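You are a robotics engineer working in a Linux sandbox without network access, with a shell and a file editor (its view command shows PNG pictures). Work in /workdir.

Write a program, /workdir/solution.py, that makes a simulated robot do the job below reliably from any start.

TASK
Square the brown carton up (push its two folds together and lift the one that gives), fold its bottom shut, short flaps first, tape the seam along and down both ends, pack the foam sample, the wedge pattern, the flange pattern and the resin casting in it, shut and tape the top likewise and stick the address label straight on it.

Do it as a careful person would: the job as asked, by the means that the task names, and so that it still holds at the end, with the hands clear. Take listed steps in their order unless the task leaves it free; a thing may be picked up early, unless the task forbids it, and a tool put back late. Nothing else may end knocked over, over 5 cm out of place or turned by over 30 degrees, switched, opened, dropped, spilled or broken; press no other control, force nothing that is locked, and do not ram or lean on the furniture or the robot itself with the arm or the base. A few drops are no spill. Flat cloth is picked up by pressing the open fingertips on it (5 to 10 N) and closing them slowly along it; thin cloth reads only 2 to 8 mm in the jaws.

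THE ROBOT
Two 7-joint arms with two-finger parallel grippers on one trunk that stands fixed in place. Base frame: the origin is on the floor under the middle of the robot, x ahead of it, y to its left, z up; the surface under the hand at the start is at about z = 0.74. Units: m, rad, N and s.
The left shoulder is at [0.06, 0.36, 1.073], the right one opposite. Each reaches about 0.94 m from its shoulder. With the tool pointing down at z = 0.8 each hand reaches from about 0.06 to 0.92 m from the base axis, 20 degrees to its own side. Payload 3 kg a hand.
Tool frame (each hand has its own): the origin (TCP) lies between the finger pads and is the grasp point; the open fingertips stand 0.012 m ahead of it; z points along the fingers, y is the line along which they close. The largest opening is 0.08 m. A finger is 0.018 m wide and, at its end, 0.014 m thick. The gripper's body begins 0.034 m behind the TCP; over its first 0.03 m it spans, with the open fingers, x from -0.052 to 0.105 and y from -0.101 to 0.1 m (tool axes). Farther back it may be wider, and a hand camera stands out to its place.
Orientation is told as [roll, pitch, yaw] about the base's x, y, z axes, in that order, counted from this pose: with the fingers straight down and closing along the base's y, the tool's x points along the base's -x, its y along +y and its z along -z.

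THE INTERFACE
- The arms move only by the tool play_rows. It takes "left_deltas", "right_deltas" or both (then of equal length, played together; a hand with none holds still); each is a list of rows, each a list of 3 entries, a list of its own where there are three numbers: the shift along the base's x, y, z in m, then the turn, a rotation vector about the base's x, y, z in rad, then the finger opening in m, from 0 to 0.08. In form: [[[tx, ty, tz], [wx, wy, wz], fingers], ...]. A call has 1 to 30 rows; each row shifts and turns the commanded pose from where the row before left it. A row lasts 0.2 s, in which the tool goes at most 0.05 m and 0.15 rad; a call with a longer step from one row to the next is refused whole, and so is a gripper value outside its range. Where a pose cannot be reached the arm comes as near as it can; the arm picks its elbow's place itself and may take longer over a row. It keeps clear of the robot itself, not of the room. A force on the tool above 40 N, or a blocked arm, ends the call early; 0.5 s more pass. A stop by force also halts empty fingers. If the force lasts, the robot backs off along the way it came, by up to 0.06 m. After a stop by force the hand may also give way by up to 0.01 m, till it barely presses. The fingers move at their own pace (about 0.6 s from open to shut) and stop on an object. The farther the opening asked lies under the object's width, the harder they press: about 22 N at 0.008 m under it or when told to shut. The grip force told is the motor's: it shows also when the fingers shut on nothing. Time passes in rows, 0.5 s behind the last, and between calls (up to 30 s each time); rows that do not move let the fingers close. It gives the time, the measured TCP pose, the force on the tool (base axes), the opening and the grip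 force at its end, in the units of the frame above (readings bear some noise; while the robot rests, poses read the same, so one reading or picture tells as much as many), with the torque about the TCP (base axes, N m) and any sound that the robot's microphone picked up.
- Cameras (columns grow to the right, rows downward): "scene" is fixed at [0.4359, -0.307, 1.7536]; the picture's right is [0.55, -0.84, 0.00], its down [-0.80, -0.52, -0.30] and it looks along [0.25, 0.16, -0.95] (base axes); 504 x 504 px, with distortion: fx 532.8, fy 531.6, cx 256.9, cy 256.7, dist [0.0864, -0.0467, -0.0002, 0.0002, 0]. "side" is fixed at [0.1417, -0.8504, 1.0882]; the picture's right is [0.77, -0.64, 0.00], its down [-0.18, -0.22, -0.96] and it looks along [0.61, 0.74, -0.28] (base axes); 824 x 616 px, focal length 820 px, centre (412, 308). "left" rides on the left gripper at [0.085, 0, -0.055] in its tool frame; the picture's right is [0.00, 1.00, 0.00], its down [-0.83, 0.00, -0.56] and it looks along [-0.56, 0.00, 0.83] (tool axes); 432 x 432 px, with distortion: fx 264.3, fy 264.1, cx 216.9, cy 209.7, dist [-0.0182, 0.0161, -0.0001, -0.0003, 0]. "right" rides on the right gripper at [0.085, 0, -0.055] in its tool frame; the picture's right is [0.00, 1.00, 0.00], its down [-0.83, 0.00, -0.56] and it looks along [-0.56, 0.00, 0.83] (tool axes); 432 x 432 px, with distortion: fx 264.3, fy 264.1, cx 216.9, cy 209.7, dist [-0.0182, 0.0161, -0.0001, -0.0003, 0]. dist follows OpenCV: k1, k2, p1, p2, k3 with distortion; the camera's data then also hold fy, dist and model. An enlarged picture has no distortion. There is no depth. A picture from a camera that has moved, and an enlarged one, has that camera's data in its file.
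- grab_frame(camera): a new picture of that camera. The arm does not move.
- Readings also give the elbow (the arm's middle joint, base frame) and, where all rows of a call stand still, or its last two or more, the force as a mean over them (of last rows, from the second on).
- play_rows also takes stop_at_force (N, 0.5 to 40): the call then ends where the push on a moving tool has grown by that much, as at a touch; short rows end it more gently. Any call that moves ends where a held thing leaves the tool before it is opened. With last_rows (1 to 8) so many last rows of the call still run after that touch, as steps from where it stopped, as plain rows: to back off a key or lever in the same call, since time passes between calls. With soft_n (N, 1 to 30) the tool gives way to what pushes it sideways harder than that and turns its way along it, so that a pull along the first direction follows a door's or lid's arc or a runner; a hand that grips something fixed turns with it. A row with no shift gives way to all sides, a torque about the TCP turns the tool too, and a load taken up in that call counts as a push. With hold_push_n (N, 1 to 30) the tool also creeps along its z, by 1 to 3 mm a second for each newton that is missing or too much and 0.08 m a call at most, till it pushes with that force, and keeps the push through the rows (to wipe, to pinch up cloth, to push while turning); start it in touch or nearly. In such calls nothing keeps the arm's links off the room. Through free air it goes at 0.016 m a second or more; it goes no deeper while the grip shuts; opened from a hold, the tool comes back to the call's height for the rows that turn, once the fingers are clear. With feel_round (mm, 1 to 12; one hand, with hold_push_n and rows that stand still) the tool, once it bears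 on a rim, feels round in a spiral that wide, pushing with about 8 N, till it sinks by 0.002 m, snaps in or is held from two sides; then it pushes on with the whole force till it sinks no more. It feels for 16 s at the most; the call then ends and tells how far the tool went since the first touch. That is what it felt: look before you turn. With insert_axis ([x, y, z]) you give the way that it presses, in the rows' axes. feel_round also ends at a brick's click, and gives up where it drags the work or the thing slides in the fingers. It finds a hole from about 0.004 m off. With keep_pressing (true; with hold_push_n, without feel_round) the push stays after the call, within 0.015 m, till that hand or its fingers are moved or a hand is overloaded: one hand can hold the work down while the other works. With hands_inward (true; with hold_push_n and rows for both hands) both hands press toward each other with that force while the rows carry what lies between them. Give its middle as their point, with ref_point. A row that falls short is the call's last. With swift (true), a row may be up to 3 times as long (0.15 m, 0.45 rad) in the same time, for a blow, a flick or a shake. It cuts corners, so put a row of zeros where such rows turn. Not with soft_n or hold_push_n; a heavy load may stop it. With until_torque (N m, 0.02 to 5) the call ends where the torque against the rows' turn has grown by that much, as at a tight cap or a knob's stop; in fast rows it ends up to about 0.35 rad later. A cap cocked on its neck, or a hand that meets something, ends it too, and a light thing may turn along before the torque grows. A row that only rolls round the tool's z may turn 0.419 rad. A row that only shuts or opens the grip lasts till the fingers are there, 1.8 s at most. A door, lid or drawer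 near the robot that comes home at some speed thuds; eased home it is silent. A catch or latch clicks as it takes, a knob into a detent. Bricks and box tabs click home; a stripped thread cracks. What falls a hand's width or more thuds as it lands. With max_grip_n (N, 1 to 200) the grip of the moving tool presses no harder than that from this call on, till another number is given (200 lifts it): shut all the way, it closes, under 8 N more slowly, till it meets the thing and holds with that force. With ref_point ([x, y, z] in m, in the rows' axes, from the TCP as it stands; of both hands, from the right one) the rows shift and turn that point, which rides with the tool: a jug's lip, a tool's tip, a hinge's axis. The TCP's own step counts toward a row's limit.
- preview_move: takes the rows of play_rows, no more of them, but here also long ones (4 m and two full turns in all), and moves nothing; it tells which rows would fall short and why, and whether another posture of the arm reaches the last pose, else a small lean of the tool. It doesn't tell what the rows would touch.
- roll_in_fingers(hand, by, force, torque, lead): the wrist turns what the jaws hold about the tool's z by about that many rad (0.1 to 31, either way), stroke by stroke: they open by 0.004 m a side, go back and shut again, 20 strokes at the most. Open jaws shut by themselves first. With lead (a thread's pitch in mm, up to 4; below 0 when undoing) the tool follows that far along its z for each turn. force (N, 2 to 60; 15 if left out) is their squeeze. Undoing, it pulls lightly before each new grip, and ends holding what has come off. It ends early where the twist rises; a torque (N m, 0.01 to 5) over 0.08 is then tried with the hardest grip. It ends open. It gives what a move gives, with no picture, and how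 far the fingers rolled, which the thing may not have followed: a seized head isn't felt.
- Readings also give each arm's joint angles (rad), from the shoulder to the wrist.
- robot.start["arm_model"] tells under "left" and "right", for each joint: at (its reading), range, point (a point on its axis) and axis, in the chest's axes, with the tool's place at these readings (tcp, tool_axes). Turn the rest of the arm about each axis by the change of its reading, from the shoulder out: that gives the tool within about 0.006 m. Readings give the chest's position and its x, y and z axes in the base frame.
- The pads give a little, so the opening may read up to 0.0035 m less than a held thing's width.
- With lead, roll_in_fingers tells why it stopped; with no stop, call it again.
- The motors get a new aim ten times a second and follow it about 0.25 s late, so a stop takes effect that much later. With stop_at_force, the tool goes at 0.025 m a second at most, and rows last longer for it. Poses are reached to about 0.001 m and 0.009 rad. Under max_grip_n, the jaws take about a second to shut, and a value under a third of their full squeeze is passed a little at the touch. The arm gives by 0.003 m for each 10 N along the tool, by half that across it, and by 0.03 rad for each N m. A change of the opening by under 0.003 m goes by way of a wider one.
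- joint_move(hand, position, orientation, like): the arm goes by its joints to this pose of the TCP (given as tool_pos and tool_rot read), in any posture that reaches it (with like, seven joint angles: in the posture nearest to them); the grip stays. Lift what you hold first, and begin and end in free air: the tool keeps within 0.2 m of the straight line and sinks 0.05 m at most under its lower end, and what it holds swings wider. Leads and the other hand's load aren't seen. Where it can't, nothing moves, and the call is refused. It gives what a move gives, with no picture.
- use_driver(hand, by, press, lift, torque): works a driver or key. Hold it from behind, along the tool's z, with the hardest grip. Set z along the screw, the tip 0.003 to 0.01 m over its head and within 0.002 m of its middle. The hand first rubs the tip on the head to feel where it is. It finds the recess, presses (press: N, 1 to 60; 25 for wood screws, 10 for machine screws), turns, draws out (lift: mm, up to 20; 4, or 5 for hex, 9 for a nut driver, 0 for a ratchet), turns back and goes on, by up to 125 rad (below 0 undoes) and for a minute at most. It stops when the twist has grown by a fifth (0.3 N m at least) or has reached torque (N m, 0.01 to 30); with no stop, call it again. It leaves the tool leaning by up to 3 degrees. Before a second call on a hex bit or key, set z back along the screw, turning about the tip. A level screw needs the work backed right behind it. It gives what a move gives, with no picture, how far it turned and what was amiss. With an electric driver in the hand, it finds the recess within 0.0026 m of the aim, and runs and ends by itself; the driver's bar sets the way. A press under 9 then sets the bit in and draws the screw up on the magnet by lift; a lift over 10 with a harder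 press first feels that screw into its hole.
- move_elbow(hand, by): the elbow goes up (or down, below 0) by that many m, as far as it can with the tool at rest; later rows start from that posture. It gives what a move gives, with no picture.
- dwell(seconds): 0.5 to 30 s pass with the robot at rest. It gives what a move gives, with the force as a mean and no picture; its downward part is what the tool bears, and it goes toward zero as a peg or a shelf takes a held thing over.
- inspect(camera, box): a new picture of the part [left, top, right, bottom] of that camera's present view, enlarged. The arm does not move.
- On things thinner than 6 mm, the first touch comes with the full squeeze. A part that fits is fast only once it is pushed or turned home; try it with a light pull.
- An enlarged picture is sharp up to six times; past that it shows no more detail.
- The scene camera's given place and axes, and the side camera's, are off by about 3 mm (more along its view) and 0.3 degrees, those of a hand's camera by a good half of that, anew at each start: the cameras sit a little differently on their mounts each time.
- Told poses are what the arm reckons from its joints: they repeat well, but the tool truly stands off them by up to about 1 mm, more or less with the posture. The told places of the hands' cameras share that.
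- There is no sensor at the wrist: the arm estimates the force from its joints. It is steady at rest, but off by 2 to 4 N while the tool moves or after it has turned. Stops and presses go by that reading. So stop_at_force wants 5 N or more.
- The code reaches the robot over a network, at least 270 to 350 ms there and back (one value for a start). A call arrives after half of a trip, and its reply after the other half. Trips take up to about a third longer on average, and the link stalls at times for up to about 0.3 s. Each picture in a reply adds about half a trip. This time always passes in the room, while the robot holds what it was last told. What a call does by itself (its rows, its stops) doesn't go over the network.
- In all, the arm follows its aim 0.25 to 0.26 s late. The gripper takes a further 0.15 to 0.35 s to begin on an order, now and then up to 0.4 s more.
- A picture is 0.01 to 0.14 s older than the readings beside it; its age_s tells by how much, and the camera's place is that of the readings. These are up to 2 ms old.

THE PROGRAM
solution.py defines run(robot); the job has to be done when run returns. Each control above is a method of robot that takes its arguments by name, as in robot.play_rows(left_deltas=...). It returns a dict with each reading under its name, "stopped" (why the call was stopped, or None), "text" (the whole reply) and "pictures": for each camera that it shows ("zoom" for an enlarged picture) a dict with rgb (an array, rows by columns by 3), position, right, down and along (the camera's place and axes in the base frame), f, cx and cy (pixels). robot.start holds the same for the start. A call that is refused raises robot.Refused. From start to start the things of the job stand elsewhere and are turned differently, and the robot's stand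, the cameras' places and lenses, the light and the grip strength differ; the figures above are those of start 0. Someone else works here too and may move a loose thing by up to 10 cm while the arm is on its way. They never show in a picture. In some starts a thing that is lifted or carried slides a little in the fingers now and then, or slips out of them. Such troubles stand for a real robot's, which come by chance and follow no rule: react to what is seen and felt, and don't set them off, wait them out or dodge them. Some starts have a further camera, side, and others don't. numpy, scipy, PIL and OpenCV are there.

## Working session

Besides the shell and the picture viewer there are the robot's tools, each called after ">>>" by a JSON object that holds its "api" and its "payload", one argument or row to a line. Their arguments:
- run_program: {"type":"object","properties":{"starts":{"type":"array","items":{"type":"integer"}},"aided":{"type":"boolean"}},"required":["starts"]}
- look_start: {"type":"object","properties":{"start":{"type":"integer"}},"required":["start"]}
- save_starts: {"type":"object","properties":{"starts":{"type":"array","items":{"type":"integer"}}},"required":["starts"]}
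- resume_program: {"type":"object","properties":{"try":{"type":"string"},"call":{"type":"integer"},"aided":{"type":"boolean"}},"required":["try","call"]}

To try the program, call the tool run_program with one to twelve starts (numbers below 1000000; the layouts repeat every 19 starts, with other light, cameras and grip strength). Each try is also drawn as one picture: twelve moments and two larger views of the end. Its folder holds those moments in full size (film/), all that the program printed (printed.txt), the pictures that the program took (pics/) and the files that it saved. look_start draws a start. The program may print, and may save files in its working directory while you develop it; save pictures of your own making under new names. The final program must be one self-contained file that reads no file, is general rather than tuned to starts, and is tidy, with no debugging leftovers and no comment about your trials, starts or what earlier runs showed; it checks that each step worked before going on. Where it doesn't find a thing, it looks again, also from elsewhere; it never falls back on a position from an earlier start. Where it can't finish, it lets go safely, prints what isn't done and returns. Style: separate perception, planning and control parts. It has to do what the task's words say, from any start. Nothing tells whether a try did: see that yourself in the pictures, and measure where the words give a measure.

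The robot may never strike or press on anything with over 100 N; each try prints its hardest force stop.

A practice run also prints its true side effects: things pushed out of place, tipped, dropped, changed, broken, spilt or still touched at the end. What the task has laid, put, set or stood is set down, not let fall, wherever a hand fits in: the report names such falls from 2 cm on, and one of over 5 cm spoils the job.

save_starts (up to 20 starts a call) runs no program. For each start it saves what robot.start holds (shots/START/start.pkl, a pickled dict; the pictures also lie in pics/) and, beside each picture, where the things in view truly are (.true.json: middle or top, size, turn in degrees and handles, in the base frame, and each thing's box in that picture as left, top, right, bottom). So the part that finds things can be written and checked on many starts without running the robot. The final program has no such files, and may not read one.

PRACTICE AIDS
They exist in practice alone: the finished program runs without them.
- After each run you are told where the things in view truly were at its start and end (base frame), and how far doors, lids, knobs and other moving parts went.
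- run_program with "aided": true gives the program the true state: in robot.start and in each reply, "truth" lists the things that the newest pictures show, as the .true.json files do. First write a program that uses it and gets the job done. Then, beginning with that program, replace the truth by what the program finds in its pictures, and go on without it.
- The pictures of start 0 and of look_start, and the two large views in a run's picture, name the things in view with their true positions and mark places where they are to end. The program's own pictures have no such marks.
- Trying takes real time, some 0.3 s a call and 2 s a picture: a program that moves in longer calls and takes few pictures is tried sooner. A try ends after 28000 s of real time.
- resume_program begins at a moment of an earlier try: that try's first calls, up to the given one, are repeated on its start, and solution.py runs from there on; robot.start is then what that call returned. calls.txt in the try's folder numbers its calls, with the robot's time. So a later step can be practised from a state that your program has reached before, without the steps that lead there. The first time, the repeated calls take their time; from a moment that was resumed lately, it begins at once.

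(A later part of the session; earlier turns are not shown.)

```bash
    """From where to where along the carton the item lies inside it; None if it doesn't."""
    xs = np.arange(-0.106, 0.107, 0.004)
    grid = level_grid(xs, np.arange(-0.076, 0.077, 0.004), FLOOR + 0.02)
    counts = (evidence([view], item.colour, place.to_base(grid)) > 0.2).sum(1)
    return (xs[counts >= 2].min(), xs[counts >= 2].max()) if counts[counts >= 2].sum() > 25 else None
E
python3 - <<'E'
p='/workdir/src/2b_finders.py'; s=open(p).read()
a=s.index('    def darkest(place):'); b=s.index('    def dullest(place):')
s=s[:a]+s[b:]
s=s.replace('''        return min(sum(view.shade(place.to_base(slot + X * shift)) for view in views)
                   for shift in np.arange(-0.006, 0.007, 0.002))
''','''        lines = place.to_base(slot + X * np.arange(-0.012, 0.013, 0.002)[:, None, None])
        dips = []
        for view in views:
            pixels = view.project(lines)
            light = view.read(view.map("light"), pixels)[:, view.read(view.clear, pixels).min(0) > 0.99]
            dips += list(light[3:-3].min(0) / np.median(light, axis=0))
        return np.mean(dips) if dips else 0.9
''')
open(p,'w').write(s)
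p='/workdir/src/2_perception.py'; s=open(p).read()
a=s.index('    def likeness(self'); b=s.index('            if colour == "pale"')
s=s[:a]+'''    def map(self, name):
        """Each pixel's hue, strength of colour or light."""
        if not self.maps:
            level = self.rgb / self.white
            red, green, blue = np.moveaxis(np.log(level + 0.04), -1, 0)
            a, b = red - (green + blue) / 2, (green - blue) * 0.866
            self.maps = {"hue": np.degrees(np.arctan2(b, a)).astype(np.float32),
                         "strength": np.hypot(a, b).astype(np.float32),
                         "light": level.mean(-1).astype(np.float32)}
        return self.maps[name]

    def likeness(self, colour):
        """For each pixel, from 0 to 1, how much it looks like the named colour."""
        if colour not in self.maps:
            hue, strength, light = (self.map(name) for name in ("hue", "strength", "light"))
'''+s[b:]
open(p,'w').write(s)
E
cat > src/3_planning.py <<'E'


# ======================================================================
# Planning: strokes
# ======================================================================
# A stroke is a list of (left, right) tool poses, in which None keeps a hand still.
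# Unless a function says otherwise, its poses are in the carton's frame.

SHOULDERS = {"left": vec(0.06, 0.36, 1.073), "right": vec(0.06, -0.36, 1.073)}
SIDES = {"left": 1, "right": -1}
REACH = 0.705                    # from the shoulder to the wrist
CAMERA, CAMERA_TILT = vec(0.085, 0, -0.055), 34.0


def alone(hand, *poses):
    return [(pose, None) if hand == "left" else (None, pose) for pose in poses]


def at(place, stroke):
    return [tuple(pose and pose.at(place) for pose in pair) for pair in stroke]


def slow(pair, rows):
    return tuple(pose.slow(rows) for pose in pair)


def raised(pair, height):
    return tuple(pose.up(height) for pose in pair)


def stretch(hand, pose):
    """How far the wrist has to be from the shoulder."""
    fingers = pose.R[:, 2]
    wrist = pose.p - 0.21 * fingers - SHOULDERS[hand]
    return np.linalg.norm(wrist - 0.088 * unit(wrist - fingers * (wrist @ fingers)))


def twist(hand, pose):
    """The tool's yaw, counted so that it never wraps within the wrist's range, and that range's middle."""
    middle = bearing(pose.p - SHOULDERS[hand]) - 45 * SIDES[hand]
    turn = pose.R @ DOWN
    yaw = bearing((turn[0, 0] + turn[1, 1], turn[1, 0] - turn[0, 1]))
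    return middle + wrap(yaw - middle), middle


def reachable(hand, pose):
    yaw, middle = twist(hand, pose)
    return stretch(hand, pose) < REACH and abs(yaw - middle) < 150


def least_lean(hand, place, pose_for, leans):
    """The first of the leans at which the hand reaches its pose, else the last."""
    return next((lean for lean in leans if stretch(hand, pose_for(lean).at(place)) < REACH), leans[-1])


def tipped(toward, lean, camera=None):
    """Fingers leaning from straight down toward a side; the camera trails unless given."""
    return frame(toward * sin(lean) - Z * cos(lean), -toward if camera is None else camera)


def fingertip(point, R, grip, edge=(-0.009, 0, 0.012)):
    """The pose that puts this edge of the fingertips at the point."""
    return Pose(point - R @ edge, R, grip)


def looking(target, azimuth, elevation, distance):
    """The pose from which a hand's camera looks at the target."""
    direction = heading(azimuth) * cos(elevation) - Z * sin(elevation)
    R = spin(Z, azimuth) @ spin(Y, elevation + CAMERA_TILT - 90) @ DOWN
    return Pose(target - direction * distance - R @ CAMERA, R)


def survey_poses(x):
    """Base frame: both cameras looking down on the table at this distance from the robot."""
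    return tuple(looking(vec(x, y, TABLE), 0, 72, 0.53).jaws(0.08) for y in (0.12, -0.44))


def carton_view_poses(place, height):
    """Base frame: each camera sees its own end of the carton and the near wall."""
    target = place.to_base(Z * height)
    return tuple(looking(target, place.yaw + turn, 50, 0.44).jaws(0.08) for turn in (38, 142))


def drag_stroke(start, end, radius):
    """Base frame: both hands press on the flat carton and slide it from start to end."""
    angle = -90 - start.toward(end, 0.5).yaw
    span = min(radius / max(abs(cos(angle)), 0.01), 0.105 / max(abs(sin(angle)), 0.01))

    def pressing(hand):
        inward = heading(angle) * SIDES[hand]
        point = X * FLAT_MIDDLE - inward * span
        point[2] = 0.0045 + 0.0056 * np.clip((point[0] + LENGTH / 2) / WIDTH, 0, 1)

        def pose_for(lean):
            return fingertip(point, tipped(inward, lean), 0.0, (0.009, 0, 0.012))

        return pose_for(max(least_lean(hand, place, lambda lean: pose_for(lean).up(0.05),
                                       (6, 10, 14, 18, 22)) for place in (start, end)))

    pair = tuple(map(pressing, HANDS))
    stroke = at(start, [raised(pair, 0.13), raised(pair, 0.05), slow(raised(pair, 0.006), 4),
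                        slow(pair, 3)])
    steps = int(max(abs(wrap(end.yaw - start.yaw)) / 3.5, start.distance(end) / 0.01)) + 1
    for share in np.linspace(0, 1, steps + 1)[1:]:
        stroke += at(start.toward(end, share), [pair])
    return stroke + at(end, [slow(pair, 2), slow(raised(pair, 0.01), 2), raised(pair, 0.1)])


def squaring_strokes(start=2.0, tip=0.0045):
    """Squeeze the folds together and lift the right one, then bend the walls past square."""
    def stop(lean, squeeze):
        point = vec(squeeze - LENGTH / 2, 0, 0.001 + 0.018 * sin(lean))
        return fingertip(point, tipped(X, lean), 0.05)

    def fold(angle, squeeze=0.0, press=0.0):
        point = vec(LENGTH / 2 + WIDTH * cos(angle) - squeeze, 0, tip + WIDTH * sin(angle) - press)
        return fingertip(point, tipped(-X, 15, -Y), 0.018, (0, -0.009, 0.012))

    def press(angle):
        return np.interp(angle, (30, 60, 80, 105, 130), (0, 0.002, 0.004, 0.004, 0.002))

    def lifting(angle):
        return (stop(np.interp(angle, (25, 55), (5, 25)),
                     np.interp(angle, (10, 30, 50, 70, 90), (0.009, 0.004, 0.002, -0.002, -0.016))),
                fold(angle, np.interp(angle, (10, 30, 70, 90), (0.009, 0.004, 0.001, 0)), press(angle)))

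    apart = stop(5, -0.011), fold(start, -0.011)
    angles = [a for a in (3, 4, 6, 8, 11, 14, 17, 20, *range(25, 91, 5)) if a > start]
    lift = [raised(apart, 0.045), slow(raised(apart, 0.01), 4), slow(apart, 3),
            slow((stop(5, 0), fold(start)), 2), slow(lifting(start), 3)] + list(map(lifting, angles))
    aside = lift[-1][0]
    bend = alone("left", aside.shifted(vec(-0.03, 0, 0.01)), aside.shifted(vec(-0.12, 0, 0.14)))
    bend += alone("right", *[fold(a, 0, press(a)) for a in np.linspace(94, 132, 9)],
                  *[fold(a, 0, press(a) * (a > 75)) for a in np.linspace(132, 68, 13)],
                  fold(64).shifted(vec(0.004, 0, 0.008)).slow(3),
                  fold(64).shifted(vec(0.03, 0, 0.03)).slow(3))
    return [raised(apart, 0.13)], lift, bend


class Turn(NamedTuple):
    """A turn of the carton about its length, clamped between the hands by its end walls."""
    before: float                # heights of its middle
    after: float
    grip: tuple                  # from its middle, away from the robot and up
    roll: float                  # of the hands at first, away from the robot
    sweep: float


STAND_UP = Turn(SIDE, STILTS, (0, 0.01), -45, 90)
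LAY_DOWN = Turn(STILTS, SIDE, (0, 0.015), 55, -90)
SET_UPRIGHT = Turn(SIDE, SHUT + 0.001, (0.012, 0.02), 58, -90)
SHIFT = Turn(SHUT, SHUT, (0, 0.02), 0, 0)


def carrying_strokes(turn):
    """Taking hold, turning on the spot and letting go."""
    def clamp(share, gap, lift=0.0, rows=1):
        angle = turn.sweep * share
        height = turn.before * cos(angle) + turn.after * abs(sin(angle)) + lift
        point = Z * height + spin(X, -angle) @ vec(0, *turn.grip)
        return tuple(fingertip(point - side * X * (END + gap),
                               spin(X, -turn.roll - angle) @ tipped(side * X, 50), 0.05).slow(rows)
                     for side in (1, -1))

    take = [clamp(0, 0.06, 0.14), clamp(0, 0.05, 0.05), clamp(0, 0.045, 0, 3), clamp(0, 0.025, 0, 2),
            clamp(0, -0.004, 0, 7), clamp(0, -0.004, 0.015, 2)]
    roll = [clamp(share, -0.004, 0.015) for share in np.linspace(0, 1, 13 if turn.sweep else 2)]
    leave = [clamp(1, -0.004, 0.015), clamp(1, -0.004, -0.0005, 3), clamp(1, -0.004, -0.0005, 2),
             clamp(1, 0.006, 0, 3), clamp(1, 0.04, 0.02), clamp(1, 0.06, 0.14)]
    return take, roll, leave


def carrying_stroke(turn, start, pivot, end):
    """Base frame: the whole way, with the turn made at the pivot."""
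    take, roll, leave = carrying_strokes(turn)

    def glide(pair, source, goal):
        steps = int(max(source.distance(goal) / 0.02, abs(wrap(goal.yaw - source.yaw)) / 4)) + 1
        return [at(source.toward(goal, k / steps), [pair])[0] for k in range(1, steps)]

    return (at(start, take) + glide(roll[0], start, pivot) + at(pivot, roll)
            + glide(roll[-1], pivot, end) + at(end, leave))


def on_flap(R, grip, hinge, inward, fold, radius, press):
    """The pose in which the fingertips bear on the outside of a flap."""
    along = Z * cos(fold) + inward * sin(fold)
    outward = Z * sin(fold) - inward * cos(fold)
    extent = np.abs(outward @ R[:, :2]) @ (0.009, grip / 2 + 0.014)
    return fingertip(hinge + along * radius + outward * (CARD + extent - press), R, grip, (0, 0, 0.012))


def short_flap_stroke(middle, overbend):
    """Both short flaps are bent in past square, so that they stay low."""
    inset = 0.03 if middle == STILTS else 0.055

    def pair(fold, press=0.0025):
        lean = np.interp(fold, (90, 130), (40, 30))
        radius = np.interp(fold, (60, 90, 130), (0.052, 0.045, 0.036))
        return tuple(on_flap(tipped(side * X, lean, -Y), 0.0,
                             vec(-side * LENGTH / 2, -inset, middle + SHORT_HINGE),
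                             side * X, fold, radius, press) for side in (1, -1))

    return ([raised(pair(0, -0.07), 0.1), raised(pair(0, -0.05), 0.02), slow(pair(0, -0.008), 2)]
            + [pair(fold) for fold in (*range(0, 91, 9), *np.linspace(97, overbend, 6))]
            + [pair(fold, 0) for fold in np.linspace(overbend - 10, 60, 7)]
            + [raised(pair(20, 0), 0.02), raised(pair(0, -0.03), 0.1)])


def far_flap_pose(middle, start, lean, fold, press=0.002):
    """The left hand behind the far flap; while the flap leans out, the fingers' side bears on its edge."""
    slope = np.interp(fold, (start, 80), (lean, 0))
    R = frame(vec(0.05, slope, -1), Y)
    hinge = vec(0, WIDTH / 2, middle + LONG_HINGE)
    if np.radians(fold) < np.arctan(slope):
        edge = hinge + Y * (CARD - press) + FLAP * (Z * cos(fold) - Y * sin(fold))
        return fingertip(edge + R[:, 2] * 0.02, R, 0.0)
    radius = np.interp(fold, (0, 50, 90), (0.06, 0.051, 0.044))
    return on_flap(R, 0.0, hinge, -Y, fold, radius, press)


def far_flap_lean(place, middle, start):
    return least_lean("left", place,
                      lambda lean: far_flap_pose(middle, start, lean, start, -0.014).up(0.04),
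                      np.arange(0, 0.8, 0.03))


def long_flap_stroke(place, middle, near, far):
    """The left hand holds the short flaps down while the right folds the near flap, then folds the far one."""
    def holding(lean):
        return Pose(vec(0, 0.045, middle + SHORT_HINGE + CARD - 0.001), frame(X * lean - Z, Y), 0.08)

    def near_flap(fold, press=0.002):
        radius = np.interp(fold, (0, 50, 90), (0.062, 0.052, 0.044))
        return on_flap(tipped(Y, 58), 0.04, vec(0, -WIDTH / 2, middle + LONG_HINGE), Y, fold, radius, press)

    def folds(start):
        return *np.arange(start, 46, 5), *range(52, 91, 7)

    def far_flap(fold, press=0.002):
        return far_flap_pose(middle, far, lean, fold, press)

    hold = holding(least_lean("left", place, lambda k: holding(k).up(0.115), np.arange(0, 0.3, 0.03)))
    lean = far_flap_lean(place, middle, far)
    brace = fingertip(vec(0, -SIDE, middle + 0.033), tipped(Y, 56), 0.05)
    back = (88, 76, 64, 52, 40)
    stroke = [(hold.shifted(vec(-0.05, 0, 0.15)), near_flap(near, -0.06).shifted(vec(0.14, 0, 0.07))),
              (hold.up(0.11), near_flap(near, -0.04)), (hold.up(0.05).slow(3), near_flap(near, -0.008))]
    stroke += alone("left", hold.slow(5))
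    stroke += alone("right", *map(near_flap, folds(near)), near_flap(90, 0.004))
    stroke += alone("left", hold.up(0.05).slow(3), hold.up(0.115), far_flap(far, -0.014).up(0.04),
                    far_flap(far, -0.014), far_flap(far, -0.004))
    stroke += alone("right", *[near_flap(fold, 0) for fold in back], near_flap(30, -0.015),
                    brace.shifted(vec(0, -0.015, 0.03)), brace.shifted(-Y * 0.01), brace.slow(3))
    stroke += alone("left", *map(far_flap, folds(far)), far_flap(90, 0.003),
                    *[far_flap(fold, 0) for fold in back])
    return stroke + [(far_flap(35, -0.015).up(0.06), brace.shifted(-Y * 0.04)),
                     (None, brace.shifted(vec(0.15, -0.04, 0.1)))]


def flaring_stroke():
    """The long flaps of the open top are bent outward, to let a hand in."""
    hinge = vec(0, WIDTH / 2, SHUT + LONG_HINGE)

    def far(angle, gap):
        R = frame(vec(0.15, 0.05 + 0.38 * np.radians(angle), -1), Y)
        point = hinge + 0.057 * (Z * cos(angle) + Y * sin(angle)) - Y * gap
        return fingertip(point, R, 0.03, (0.009, 0, 0.012))

    def near(angle, gap):
        along, lean = Z * cos(angle) - Y * sin(angle), tipped(Y, 42)
        point = along * FLAP + lean[:, 2] * 0.02 if angle < 42 else along * 0.06
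        return fingertip(hinge * (1, -1, 1) + point + Y * gap, spin(Z, 24) @ lean, 0.0,
                         (0.009, 0.014, 0.012))

    def pair(share, gap=0.0):
        return far(58 * share, gap), near(68 * share, gap)

    first = far(0, 0.01).shifted(vec(-0.05, 0, 0.09)), near(0, 0).shifted(vec(0.1, -0.05, 0.09))
    return ([first, raised(pair(0, 0.01), 0.045), slow(pair(0, 0.01), 2), pair(0, 0.002)]
            + [pair(share) for share in (*np.linspace(0.09, 1, 11), *np.linspace(0.85, 0.22, 5))]
            + [raised(pair(0.22), 0.06), (None, near(15, 0).shifted(vec(0.2, -0.03, 0.1)))])


def gun_at(x, z, tilt):
    """The gun's pose with its roller in the seam's plane; its handle is upright at a tilt of 40."""
    along = X * sin(40 - tilt) - Z * cos(40 - tilt)
    R = np.column_stack([along, np.cross(-Y, along), -Y])
    return Pose(vec(x, 0, z) - R @ GUN_ROLLER, R)


def gun_way(place, top):
    """Base frame: tool poses that bring the gun from level to upright beside the carton.

    Its weight stays in the plane of the jaws, so that it does not twist in them.
    """
    via = vec(0.58, -0.5, 1.03)
    ready = gun_at(END + 0.07, top, 53).holding(gun_hold()).at(place)
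    yaw = place.yaw + 256
    way = [Pose(via, spin(Z, 87) @ DOWN)]
    for share in np.linspace(0, 1, 10)[1:]:
        R = spin(Z, 100 + (yaw - 100) * share ** 2) @ spin(Y, 90 * share) @ spin(Z, -13) @ DOWN
        way.append(Pose(via + share * (ready.p - via), R))
    return way + [ready]


class Taping(NamedTuple):
    """The strokes that lay one strip of tape, in their order."""
    hold_flaps: list
    anchor: list
    onto_top: list
    along_top: list
    hold_carton: list
    down_end: list
    cut: list


def taping_strokes(top, hold, extra=0.0):
    """The roller goes up the right end, along the seam and down the left end; extra presses harder."""
    def gun(x, z, tilt, rows=1):
        return gun_at(x, top + z, tilt).holding(hold).slow(rows)

    def blade_clear(tilt):
        return max(ROLLER_RADIUS, (gun_at(0, 0, tilt).carry(GUN_BLADE))[0] - 0.001)

    wall, ride, steep, last = ROLLER_RADIUS - 0.007 - extra, 0.007 - extra / 2, 72, -36
    flaps = fingertip(vec(-0.09, 0, top), tipped(X, 50), 0.06, (0.009, 0, 0.012))
    finger = Pose(vec(-0.02, 0.05, top + 0.012), frame(-Z, Y), 0.0)
    over = [finger.shifted(vec(-0.36, -0.01, 0.24)), finger.shifted(vec(-0.16, 0.01, 0.2)), finger.up(0.12)]

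    hold_flaps = alone("left", flaps.shifted(vec(-0.05, 0, 0.15)), flaps.up(0.07), flaps.up(0.05).slow(2),
                       flaps.slow(8), flaps.up(-0.005).slow(3))
    anchor = alone("right", gun(END + 0.035, -0.035, steep), gun(END + 0.017, -0.035, steep, 2),
                   gun(END + wall, -0.035, steep, 4), gun(END + wall, -0.035, steep, 2),
                   gun(END + wall, -0.005, steep, 6))
    onto_top = alone("right", *[gun(END + radius * cos(angle), radius * sin(angle), min(steep, 119 - angle), 2)
                                for angle, radius in ((15, wall + 0.002), (35, 0.008), (60, 0.009), (90, 0.0095))],
                     gun(END - 0.02, ride + 0.001, 25, 3), gun(END - 0.06, ride, 22, 4))
    onto_top += alone("left", flaps.shifted(vec(-0.02, 0, 0.03)).slow(2), flaps.shifted(vec(-0.12, 0, 0.14)), over[0])
    along_top = alone("right", gun(-END, ride, 22, 14),
                      *[gun(-END - 0.009 * sin(angle), 0.009 * cos(angle), 22 - 47 * angle / 90, 2)
                        for angle in range(15, 91, 15)], gun(-END - 0.014, -0.006, last, 3))
    hold_carton = alone("left", *over[1:], finger.up(0.025), finger.slow(3), finger.up(-0.006).slow(3))
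    down_end = alone("right", gun(-END - wall + 0.001, -0.006, last, 3), gun(-END - wall + 0.001, -0.04, last, 7),
                     gun(-END - wall + 0.001, -0.04, last, 2), gun(-END - ROLLER_RADIUS, -0.04, last, 2))
    down_end += alone("left", finger.up(0.02).slow(2), *over[::-1])
    cut = alone("right", *[gun(-END - blade_clear(tilt), -0.04, tilt) for tilt in range(last + 6, 21, 6)],
                gun(-END - 0.04, -0.035, 18, 3), gun(-END - 0.06, 0.075, 30, 6),
                gun(END + 0.03, 0.07, 48, 8))
    return Taping(hold_flaps, anchor, onto_top, along_top, hold_carton, down_end, cut)


class Stowing(NamedTuple):
    """How an item goes in: the hand is as long as the carton, so it tilts to reach to either side."""
    name: str
    tilt: float                  # fingers toward the right end
    lean: float                  # fingers away from the robot
    push: Optional[tuple] = None  # tilt beside the item, then place and opening of the upright hand


PACKING = (Stowing("foam sample", -25, 12, (6, -0.005, 0.08)),
           Stowing("wedge pattern", 9, 5, (-21, 0.005, 0.08)),
           Stowing("flange pattern", 9, 5, (-21, -0.003, 0.0)),
           Stowing("resin casting", -12, 8))


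def inside(tilt, lean, height, x=None):
    """The left hand in the open carton, as far to the side as its tilt allows."""
    if x is None:
        x = np.sign(tilt) * (LENGTH / 2 - 0.004 - 0.1 * cos(tilt) + 0.034 * abs(sin(tilt)))
    R = spin(Y, -tilt) @ spin(X, lean) @ frame(-Z, Y)
    return Pose(vec(x, -np.interp(lean, (5, 12), (0.02, 0.011)), height), R)


def label_grasp(label):
    """Base frame: the left hand at the free end of the label on its feeder."""
    R = frame(X * cos(33) - Z * sin(33), Y)
    return Pose(vec(-LABEL_GRIP, 0, FEEDER_HEIGHT + 0.005), R, 0.03).at(label)


def label_pick_stroke(label):
    """Base frame: to the label's free end, and then off with it."""
    grasp, back = label_grasp(label), -heading(label.yaw)
    there = alone("left", grasp.shifted(back * 0.06 + Z * 0.16), grasp.shifted(back * 0.04 + Z * 0.05),
                  grasp.shifted(back * 0.035 + Z * 0.003).slow(4), grasp.slow(5), grasp.jaws(0.0).slow(5))
    away = alone("left", *[grasp.jaws(0.0).shifted(back * x + Z * z).slow(rows)
                           for x, z, rows in ((0.02, 0.02, 4), (0.07, 0.07, 5), (0.1, 0.16, 3))])
    return there, away


LABEL_SPOT = vec(-0.025, -0.0415, 2 * SHUT)      # its middle, on the near flap


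def label_hover(hold, height):
    """The left hand with the label's far end at this height over its place, straight along the seam."""
    R = frame(X * cos(20) - Z * sin(20), Y)
    R = spin(Z, -bearing(R @ hold.R[:, 0])) @ R
    far_end = LABEL_SPOT + X * LABEL_LENGTH / 2 + Z * height
    return Pose(far_end - R @ hold.carry(X * LABEL_LENGTH / 2), R, 0.0)


def dab(x, grip):
    """Right-hand poses that press once on the label."""
    pose = Pose(LABEL_SPOT + vec(x, 0, 0.0105), frame(vec(-0.15, 0, -1), X), grip)
    return [pose.up(0.014), pose.slow(3), pose]


def labelling_stroke(hold):
    """The far end goes down first and is pressed on; then the left hand lets go and the rest is pressed."""
    touch = label_hover(hold, 0.0)
    far_end = LABEL_SPOT + X * LABEL_LENGTH / 2
    span = far_end - touch.p
    lowered = [touch._replace(p=far_end - vec(np.sqrt(span[0] ** 2 + span[2] ** 2 - height ** 2), span[1], -height))
               for height in np.linspace(-span[2], 0.024, 4)]
    let_go = lowered[-1].up(0.003).jaws(0.012)
    first = dab(0.045, 0.03) + dab(0.022, 0.03)
    stroke = alone("left", touch.up(0.015), *[pose.slow(3) for pose in lowered])
    stroke += alone("right", first[0].up(0.1), *first)
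    stroke += alone("left", let_go.slow(4), let_go.shifted(-X * 0.03).slow(6), let_go.shifted(vec(-0.12, 0, 0.12)))
    return stroke + pressing_stroke()


def pressing_stroke():
    spots = np.linspace(0.047, -0.047, 5)
    poses = [pose for x in spots[1:] for pose in dab(x, 0.0) + dab(x, 0.0)[:1]]
    poses += [dab(spots[-1], 0.044)[0].slow(3)]
    poses += [pose for x in spots[::-1] for pose in dab(x, 0.044) + dab(x, 0.044)[:1]]
    return alone("right", dab(spots[1], 0.03)[0], dab(spots[1], 0.0)[0].slow(3), *poses, poses[-1].up(0.1))
E
cat > src/3b_layout.py <<'E'


# ======================================================================
# Planning: places and grasps that keep clear of the other things
# ======================================================================

def skin(parts, spacing=0.012):
    """Points on the bounding blocks of the parts."""
    clouds = []
    for part in parts:
        lo, hi = part.min(0), part.max(0)
        grid = np.stack(np.meshgrid(*[np.linspace(a, b, int((b - a) / spacing) + 2)
                                      for a, b in zip(lo, hi)]), -1).reshape(-1, 3)
        clouds.append(grid[((grid == lo) | (grid == hi)).any(1)])
    return np.vstack(clouds)


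HAND_SKIN = skin(hand_parts(0.05))


def underside(*clouds):
    """The lowest point over each square centimetre."""
    points = np.vstack(clouds)
    points = points[np.argsort(points[:, 2])]
    cells = np.round(points[:, :2] / 0.01).astype(int) @ (1000, 1)
    return points[np.unique(cells, return_index=True)[1]]


def swept(stroke):
    return underside(*[pose.carry(HAND_SKIN) for pair in stroke for pose in pair if pose])


def clearance(points, boxes):
    return min(box.gap(points) for box in boxes)


def board_boxes(table):
    """The instruction board, which leans back."""
    return [Box(Place(table.back + 0.25 * z, -0.37, 0), vec(0, -0.35, -1), vec(1, 0.35, z + 0.05))
            for z in np.arange(0, 0.35, 0.05)]


def carton_box(place):
    """The open carton with its long flaps bent outward."""
    return [Box(place, vec(-END, -SIDE - 0.045, -1), vec(END, SIDE + 0.045, SHUT + STILTS))]


FLAT_SKIN = skin([np.vstack(lying_carton(2))])


def roomiest(places, cloud, boxes, liked):
    """The place nearest to the liked one at which the cloud keeps clear."""
    def worth(place):
        return (min(clearance(place.to_base(cloud), boxes), 0.02) - 0.08 * place.distance(liked)
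                - 0.0002 * abs(place.yaw - liked.yaw))
    return max(places, key=worth)


def places_within(xs, ys, yaws, least_x):
    """Places on a grid, none nearer than least_x."""
    return [Place(x, y, yaw) for x in sorted({max(x, least_x) for x in np.arange(*xs, 0.015)})
            for y in np.arange(*ys, 0.015) for yaw in yaws]


class Layout(NamedTuple):
    """Where the carton is squared, turned over and worked on, and the room that this takes."""
    squaring: Place
    turning: Place
    work: Place
    room: np.ndarray


def plan_layout(table, boxes):
    stand, lay, upright = map(carrying_strokes, (STAND_UP, LAY_DOWN, SET_UPRIGHT))
    lying = skin([block((-END, -STILTS, 0), (END, STILTS, 0.01))])
    nominal = Place(0.58, -0.135, -106)

    squaring_room = underside(FLAT_SKIN, swept(sum(squaring_strokes(), [])),
                              swept(stand[0] + stand[1]) + X * 0.03)
    turning_room = underside(lying, swept(lay[1] + lay[2] + upright[0] + upright[1]))
    early_room = underside(lying * (1, SIDE / STILTS, 1),
                           swept(stand[2] + lay[0] + upright[2] + flaring_stroke()
                                 + long_flap_stroke(nominal, STILTS, 0, 0)))
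    late_room = swept(short_flap_stroke(SHUT, 120) + long_flap_stroke(nominal, SHUT, -34, -28)
                      + sum(taping_strokes(2 * SHUT, gun_hold()), []))

    squaring = roomiest(places_within((0.53, 0.65), (-0.30, -0.18), (-85, -92, -99), table.front + 0.1),
                        squaring_room, boxes, Place(0.6, -0.24, -92))
    turning = roomiest(places_within((0.53, 0.61), (-0.27, -0.16), (-97,), table.front + 0.095),
                       turning_room, boxes, Place(0.57, -0.21, -97))
    options = places_within((0.52, 0.61), (-0.2, -0.11), (-106,), table.front + 0.095)
    work = roomiest([place for place in options if far_flap_lean(place, SHUT, -28) < 0.55] or options,
                    underside(early_room, late_room), boxes, nominal)
    room = underside(squaring.to_base(squaring_room), turning.to_base(turning_room), work.to_base(early_room))
    return Layout(squaring, turning, work, room)


def plan_drag(start, goal, boxes):
    """Base frame: where the next drag toward the goal ends, and its stroke."""
    turn = wrap(goal.yaw - start.yaw)
    shares = np.ceil(abs(turn) / 50 + 1e-6)
    yaw = wrap(start.yaw + turn / shares)
    middle = goal.to_base(X * FLAT_MIDDLE) - heading(yaw) * FLAT_MIDDLE
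    shifts = (0,) if shares == 1 else (0, -0.03, 0.03)
    ends = [Place(middle[0] + dx, middle[1] + dy, yaw) for dx in shifts for dy in shifts]

    def worth(end, radius):
        way = [start.toward(end, share).to_base(FLAT_SKIN) for share in np.linspace(0.2, 1, 5)]
        return (min(clearance(np.vstack(way), boxes), 0.01)
                + min(clearance(swept(drag_stroke(start, end, radius)[::3]), boxes), 0.01))

    end, radius = max(itertools.product(ends, (0.165, 0.14, 0.115)), key=lambda option: worth(*option))
    return end, drag_stroke(start, end, radius)


def plan_labelling(table, boxes, label, work):
    """A place for the shut carton that leaves the left hand room to take the label."""
    picking = swept(sum(label_pick_stroke(label), []))
    cloud = swept(sum(carrying_strokes(SHIFT), []) + labelling_stroke(label_hold()))

    def leaves_room(place):
        return Box(place, vec(-END, -SIDE, -1), vec(END, SIDE, 2 * SHUT)).gap(picking) > 0.02

    if leaves_room(work):
        return work
    options = places_within((0.53, 0.61), (-0.33, -0.14), (-100,), table.front + 0.1)
    return roomiest(list(filter(leaves_room, options)) or options, cloud, boxes, work)


class Grasp(NamedTuple):
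    hand: str
    pose: Pose                   # in the item's frame
    room: float


def hand_room(hand, pose, boxes):
    """The clearance of a hand that comes down to this pose; below all else if it is out of reach."""
    if not (reachable(hand, pose) and reachable(hand, pose.up(0.1))):
        return -1.0
    return clearance(pose.carry(skin(hand_parts(pose.grip))), boxes)


def plan_grasp(item, place, boxes, hands, leans):
    """The grasp from above with the most room; earlier hands and leans are preferred."""
    options = []
    for hand, lean, margin in itertools.product(hands, leans, (0.024, 0.014)):
        for turn in range(0, 360, 30 if item.round else 180):
            pose = Pose(vec(item.grip_at, 0, item.hi[2] - 0.001),
                        tipped(heading(turn), lean, heading(turn)), min(item.width + margin, 0.08))
            room = hand_room(hand, pose.at(place), boxes)
            yaw, middle = twist(hand, pose.at(place))
            liking = (min(room, 0.008) + 0.2 * margin - 0.002 * hands.index(hand)
                      - 0.0001 * abs(lean) - 1e-5 * abs(yaw - middle + 90 * SIDES[hand]))
            options.append((liking, Grasp(hand, pose, room)))
    return max(options, key=lambda option: option[0])[1]


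def plan_parking(item, place, grasp, lean, table, boxes, later, room):
    """A free spot out of the room, from which the item can be packed once the later obstacles stand."""
    spots = [Place(x, y, yaw) for x in np.arange(table.front + 0.05, 0.82, 0.02)
             for y in np.arange(0.0, table.left - 0.045, 0.02) for yaw in range(0, 360, 45)]
    spots.sort(key=lambda spot: spot.distance(place) + 0.0002 * abs(wrap(spot.yaw - place.yaw)))
    body = skin([np.vstack(item.parts)])
    for gap in (0.045, 0.03, 0.015):
        for spot in spots:
            if (clearance(spot.to_base(body), boxes + later) > gap
                    and spot.to_base(body)[:, 0].min() > table.front + 0.005
                    and Box.about(spot, item.parts).gap(room) > 0.02
                    and hand_room(grasp.hand, grasp.pose.at(spot), boxes) > 0.005
                    and plan_grasp(item, spot, boxes + later, ("left",), (lean,)).room > 0.005):
                return spot
    return None
E
```

```text
(no output)
```

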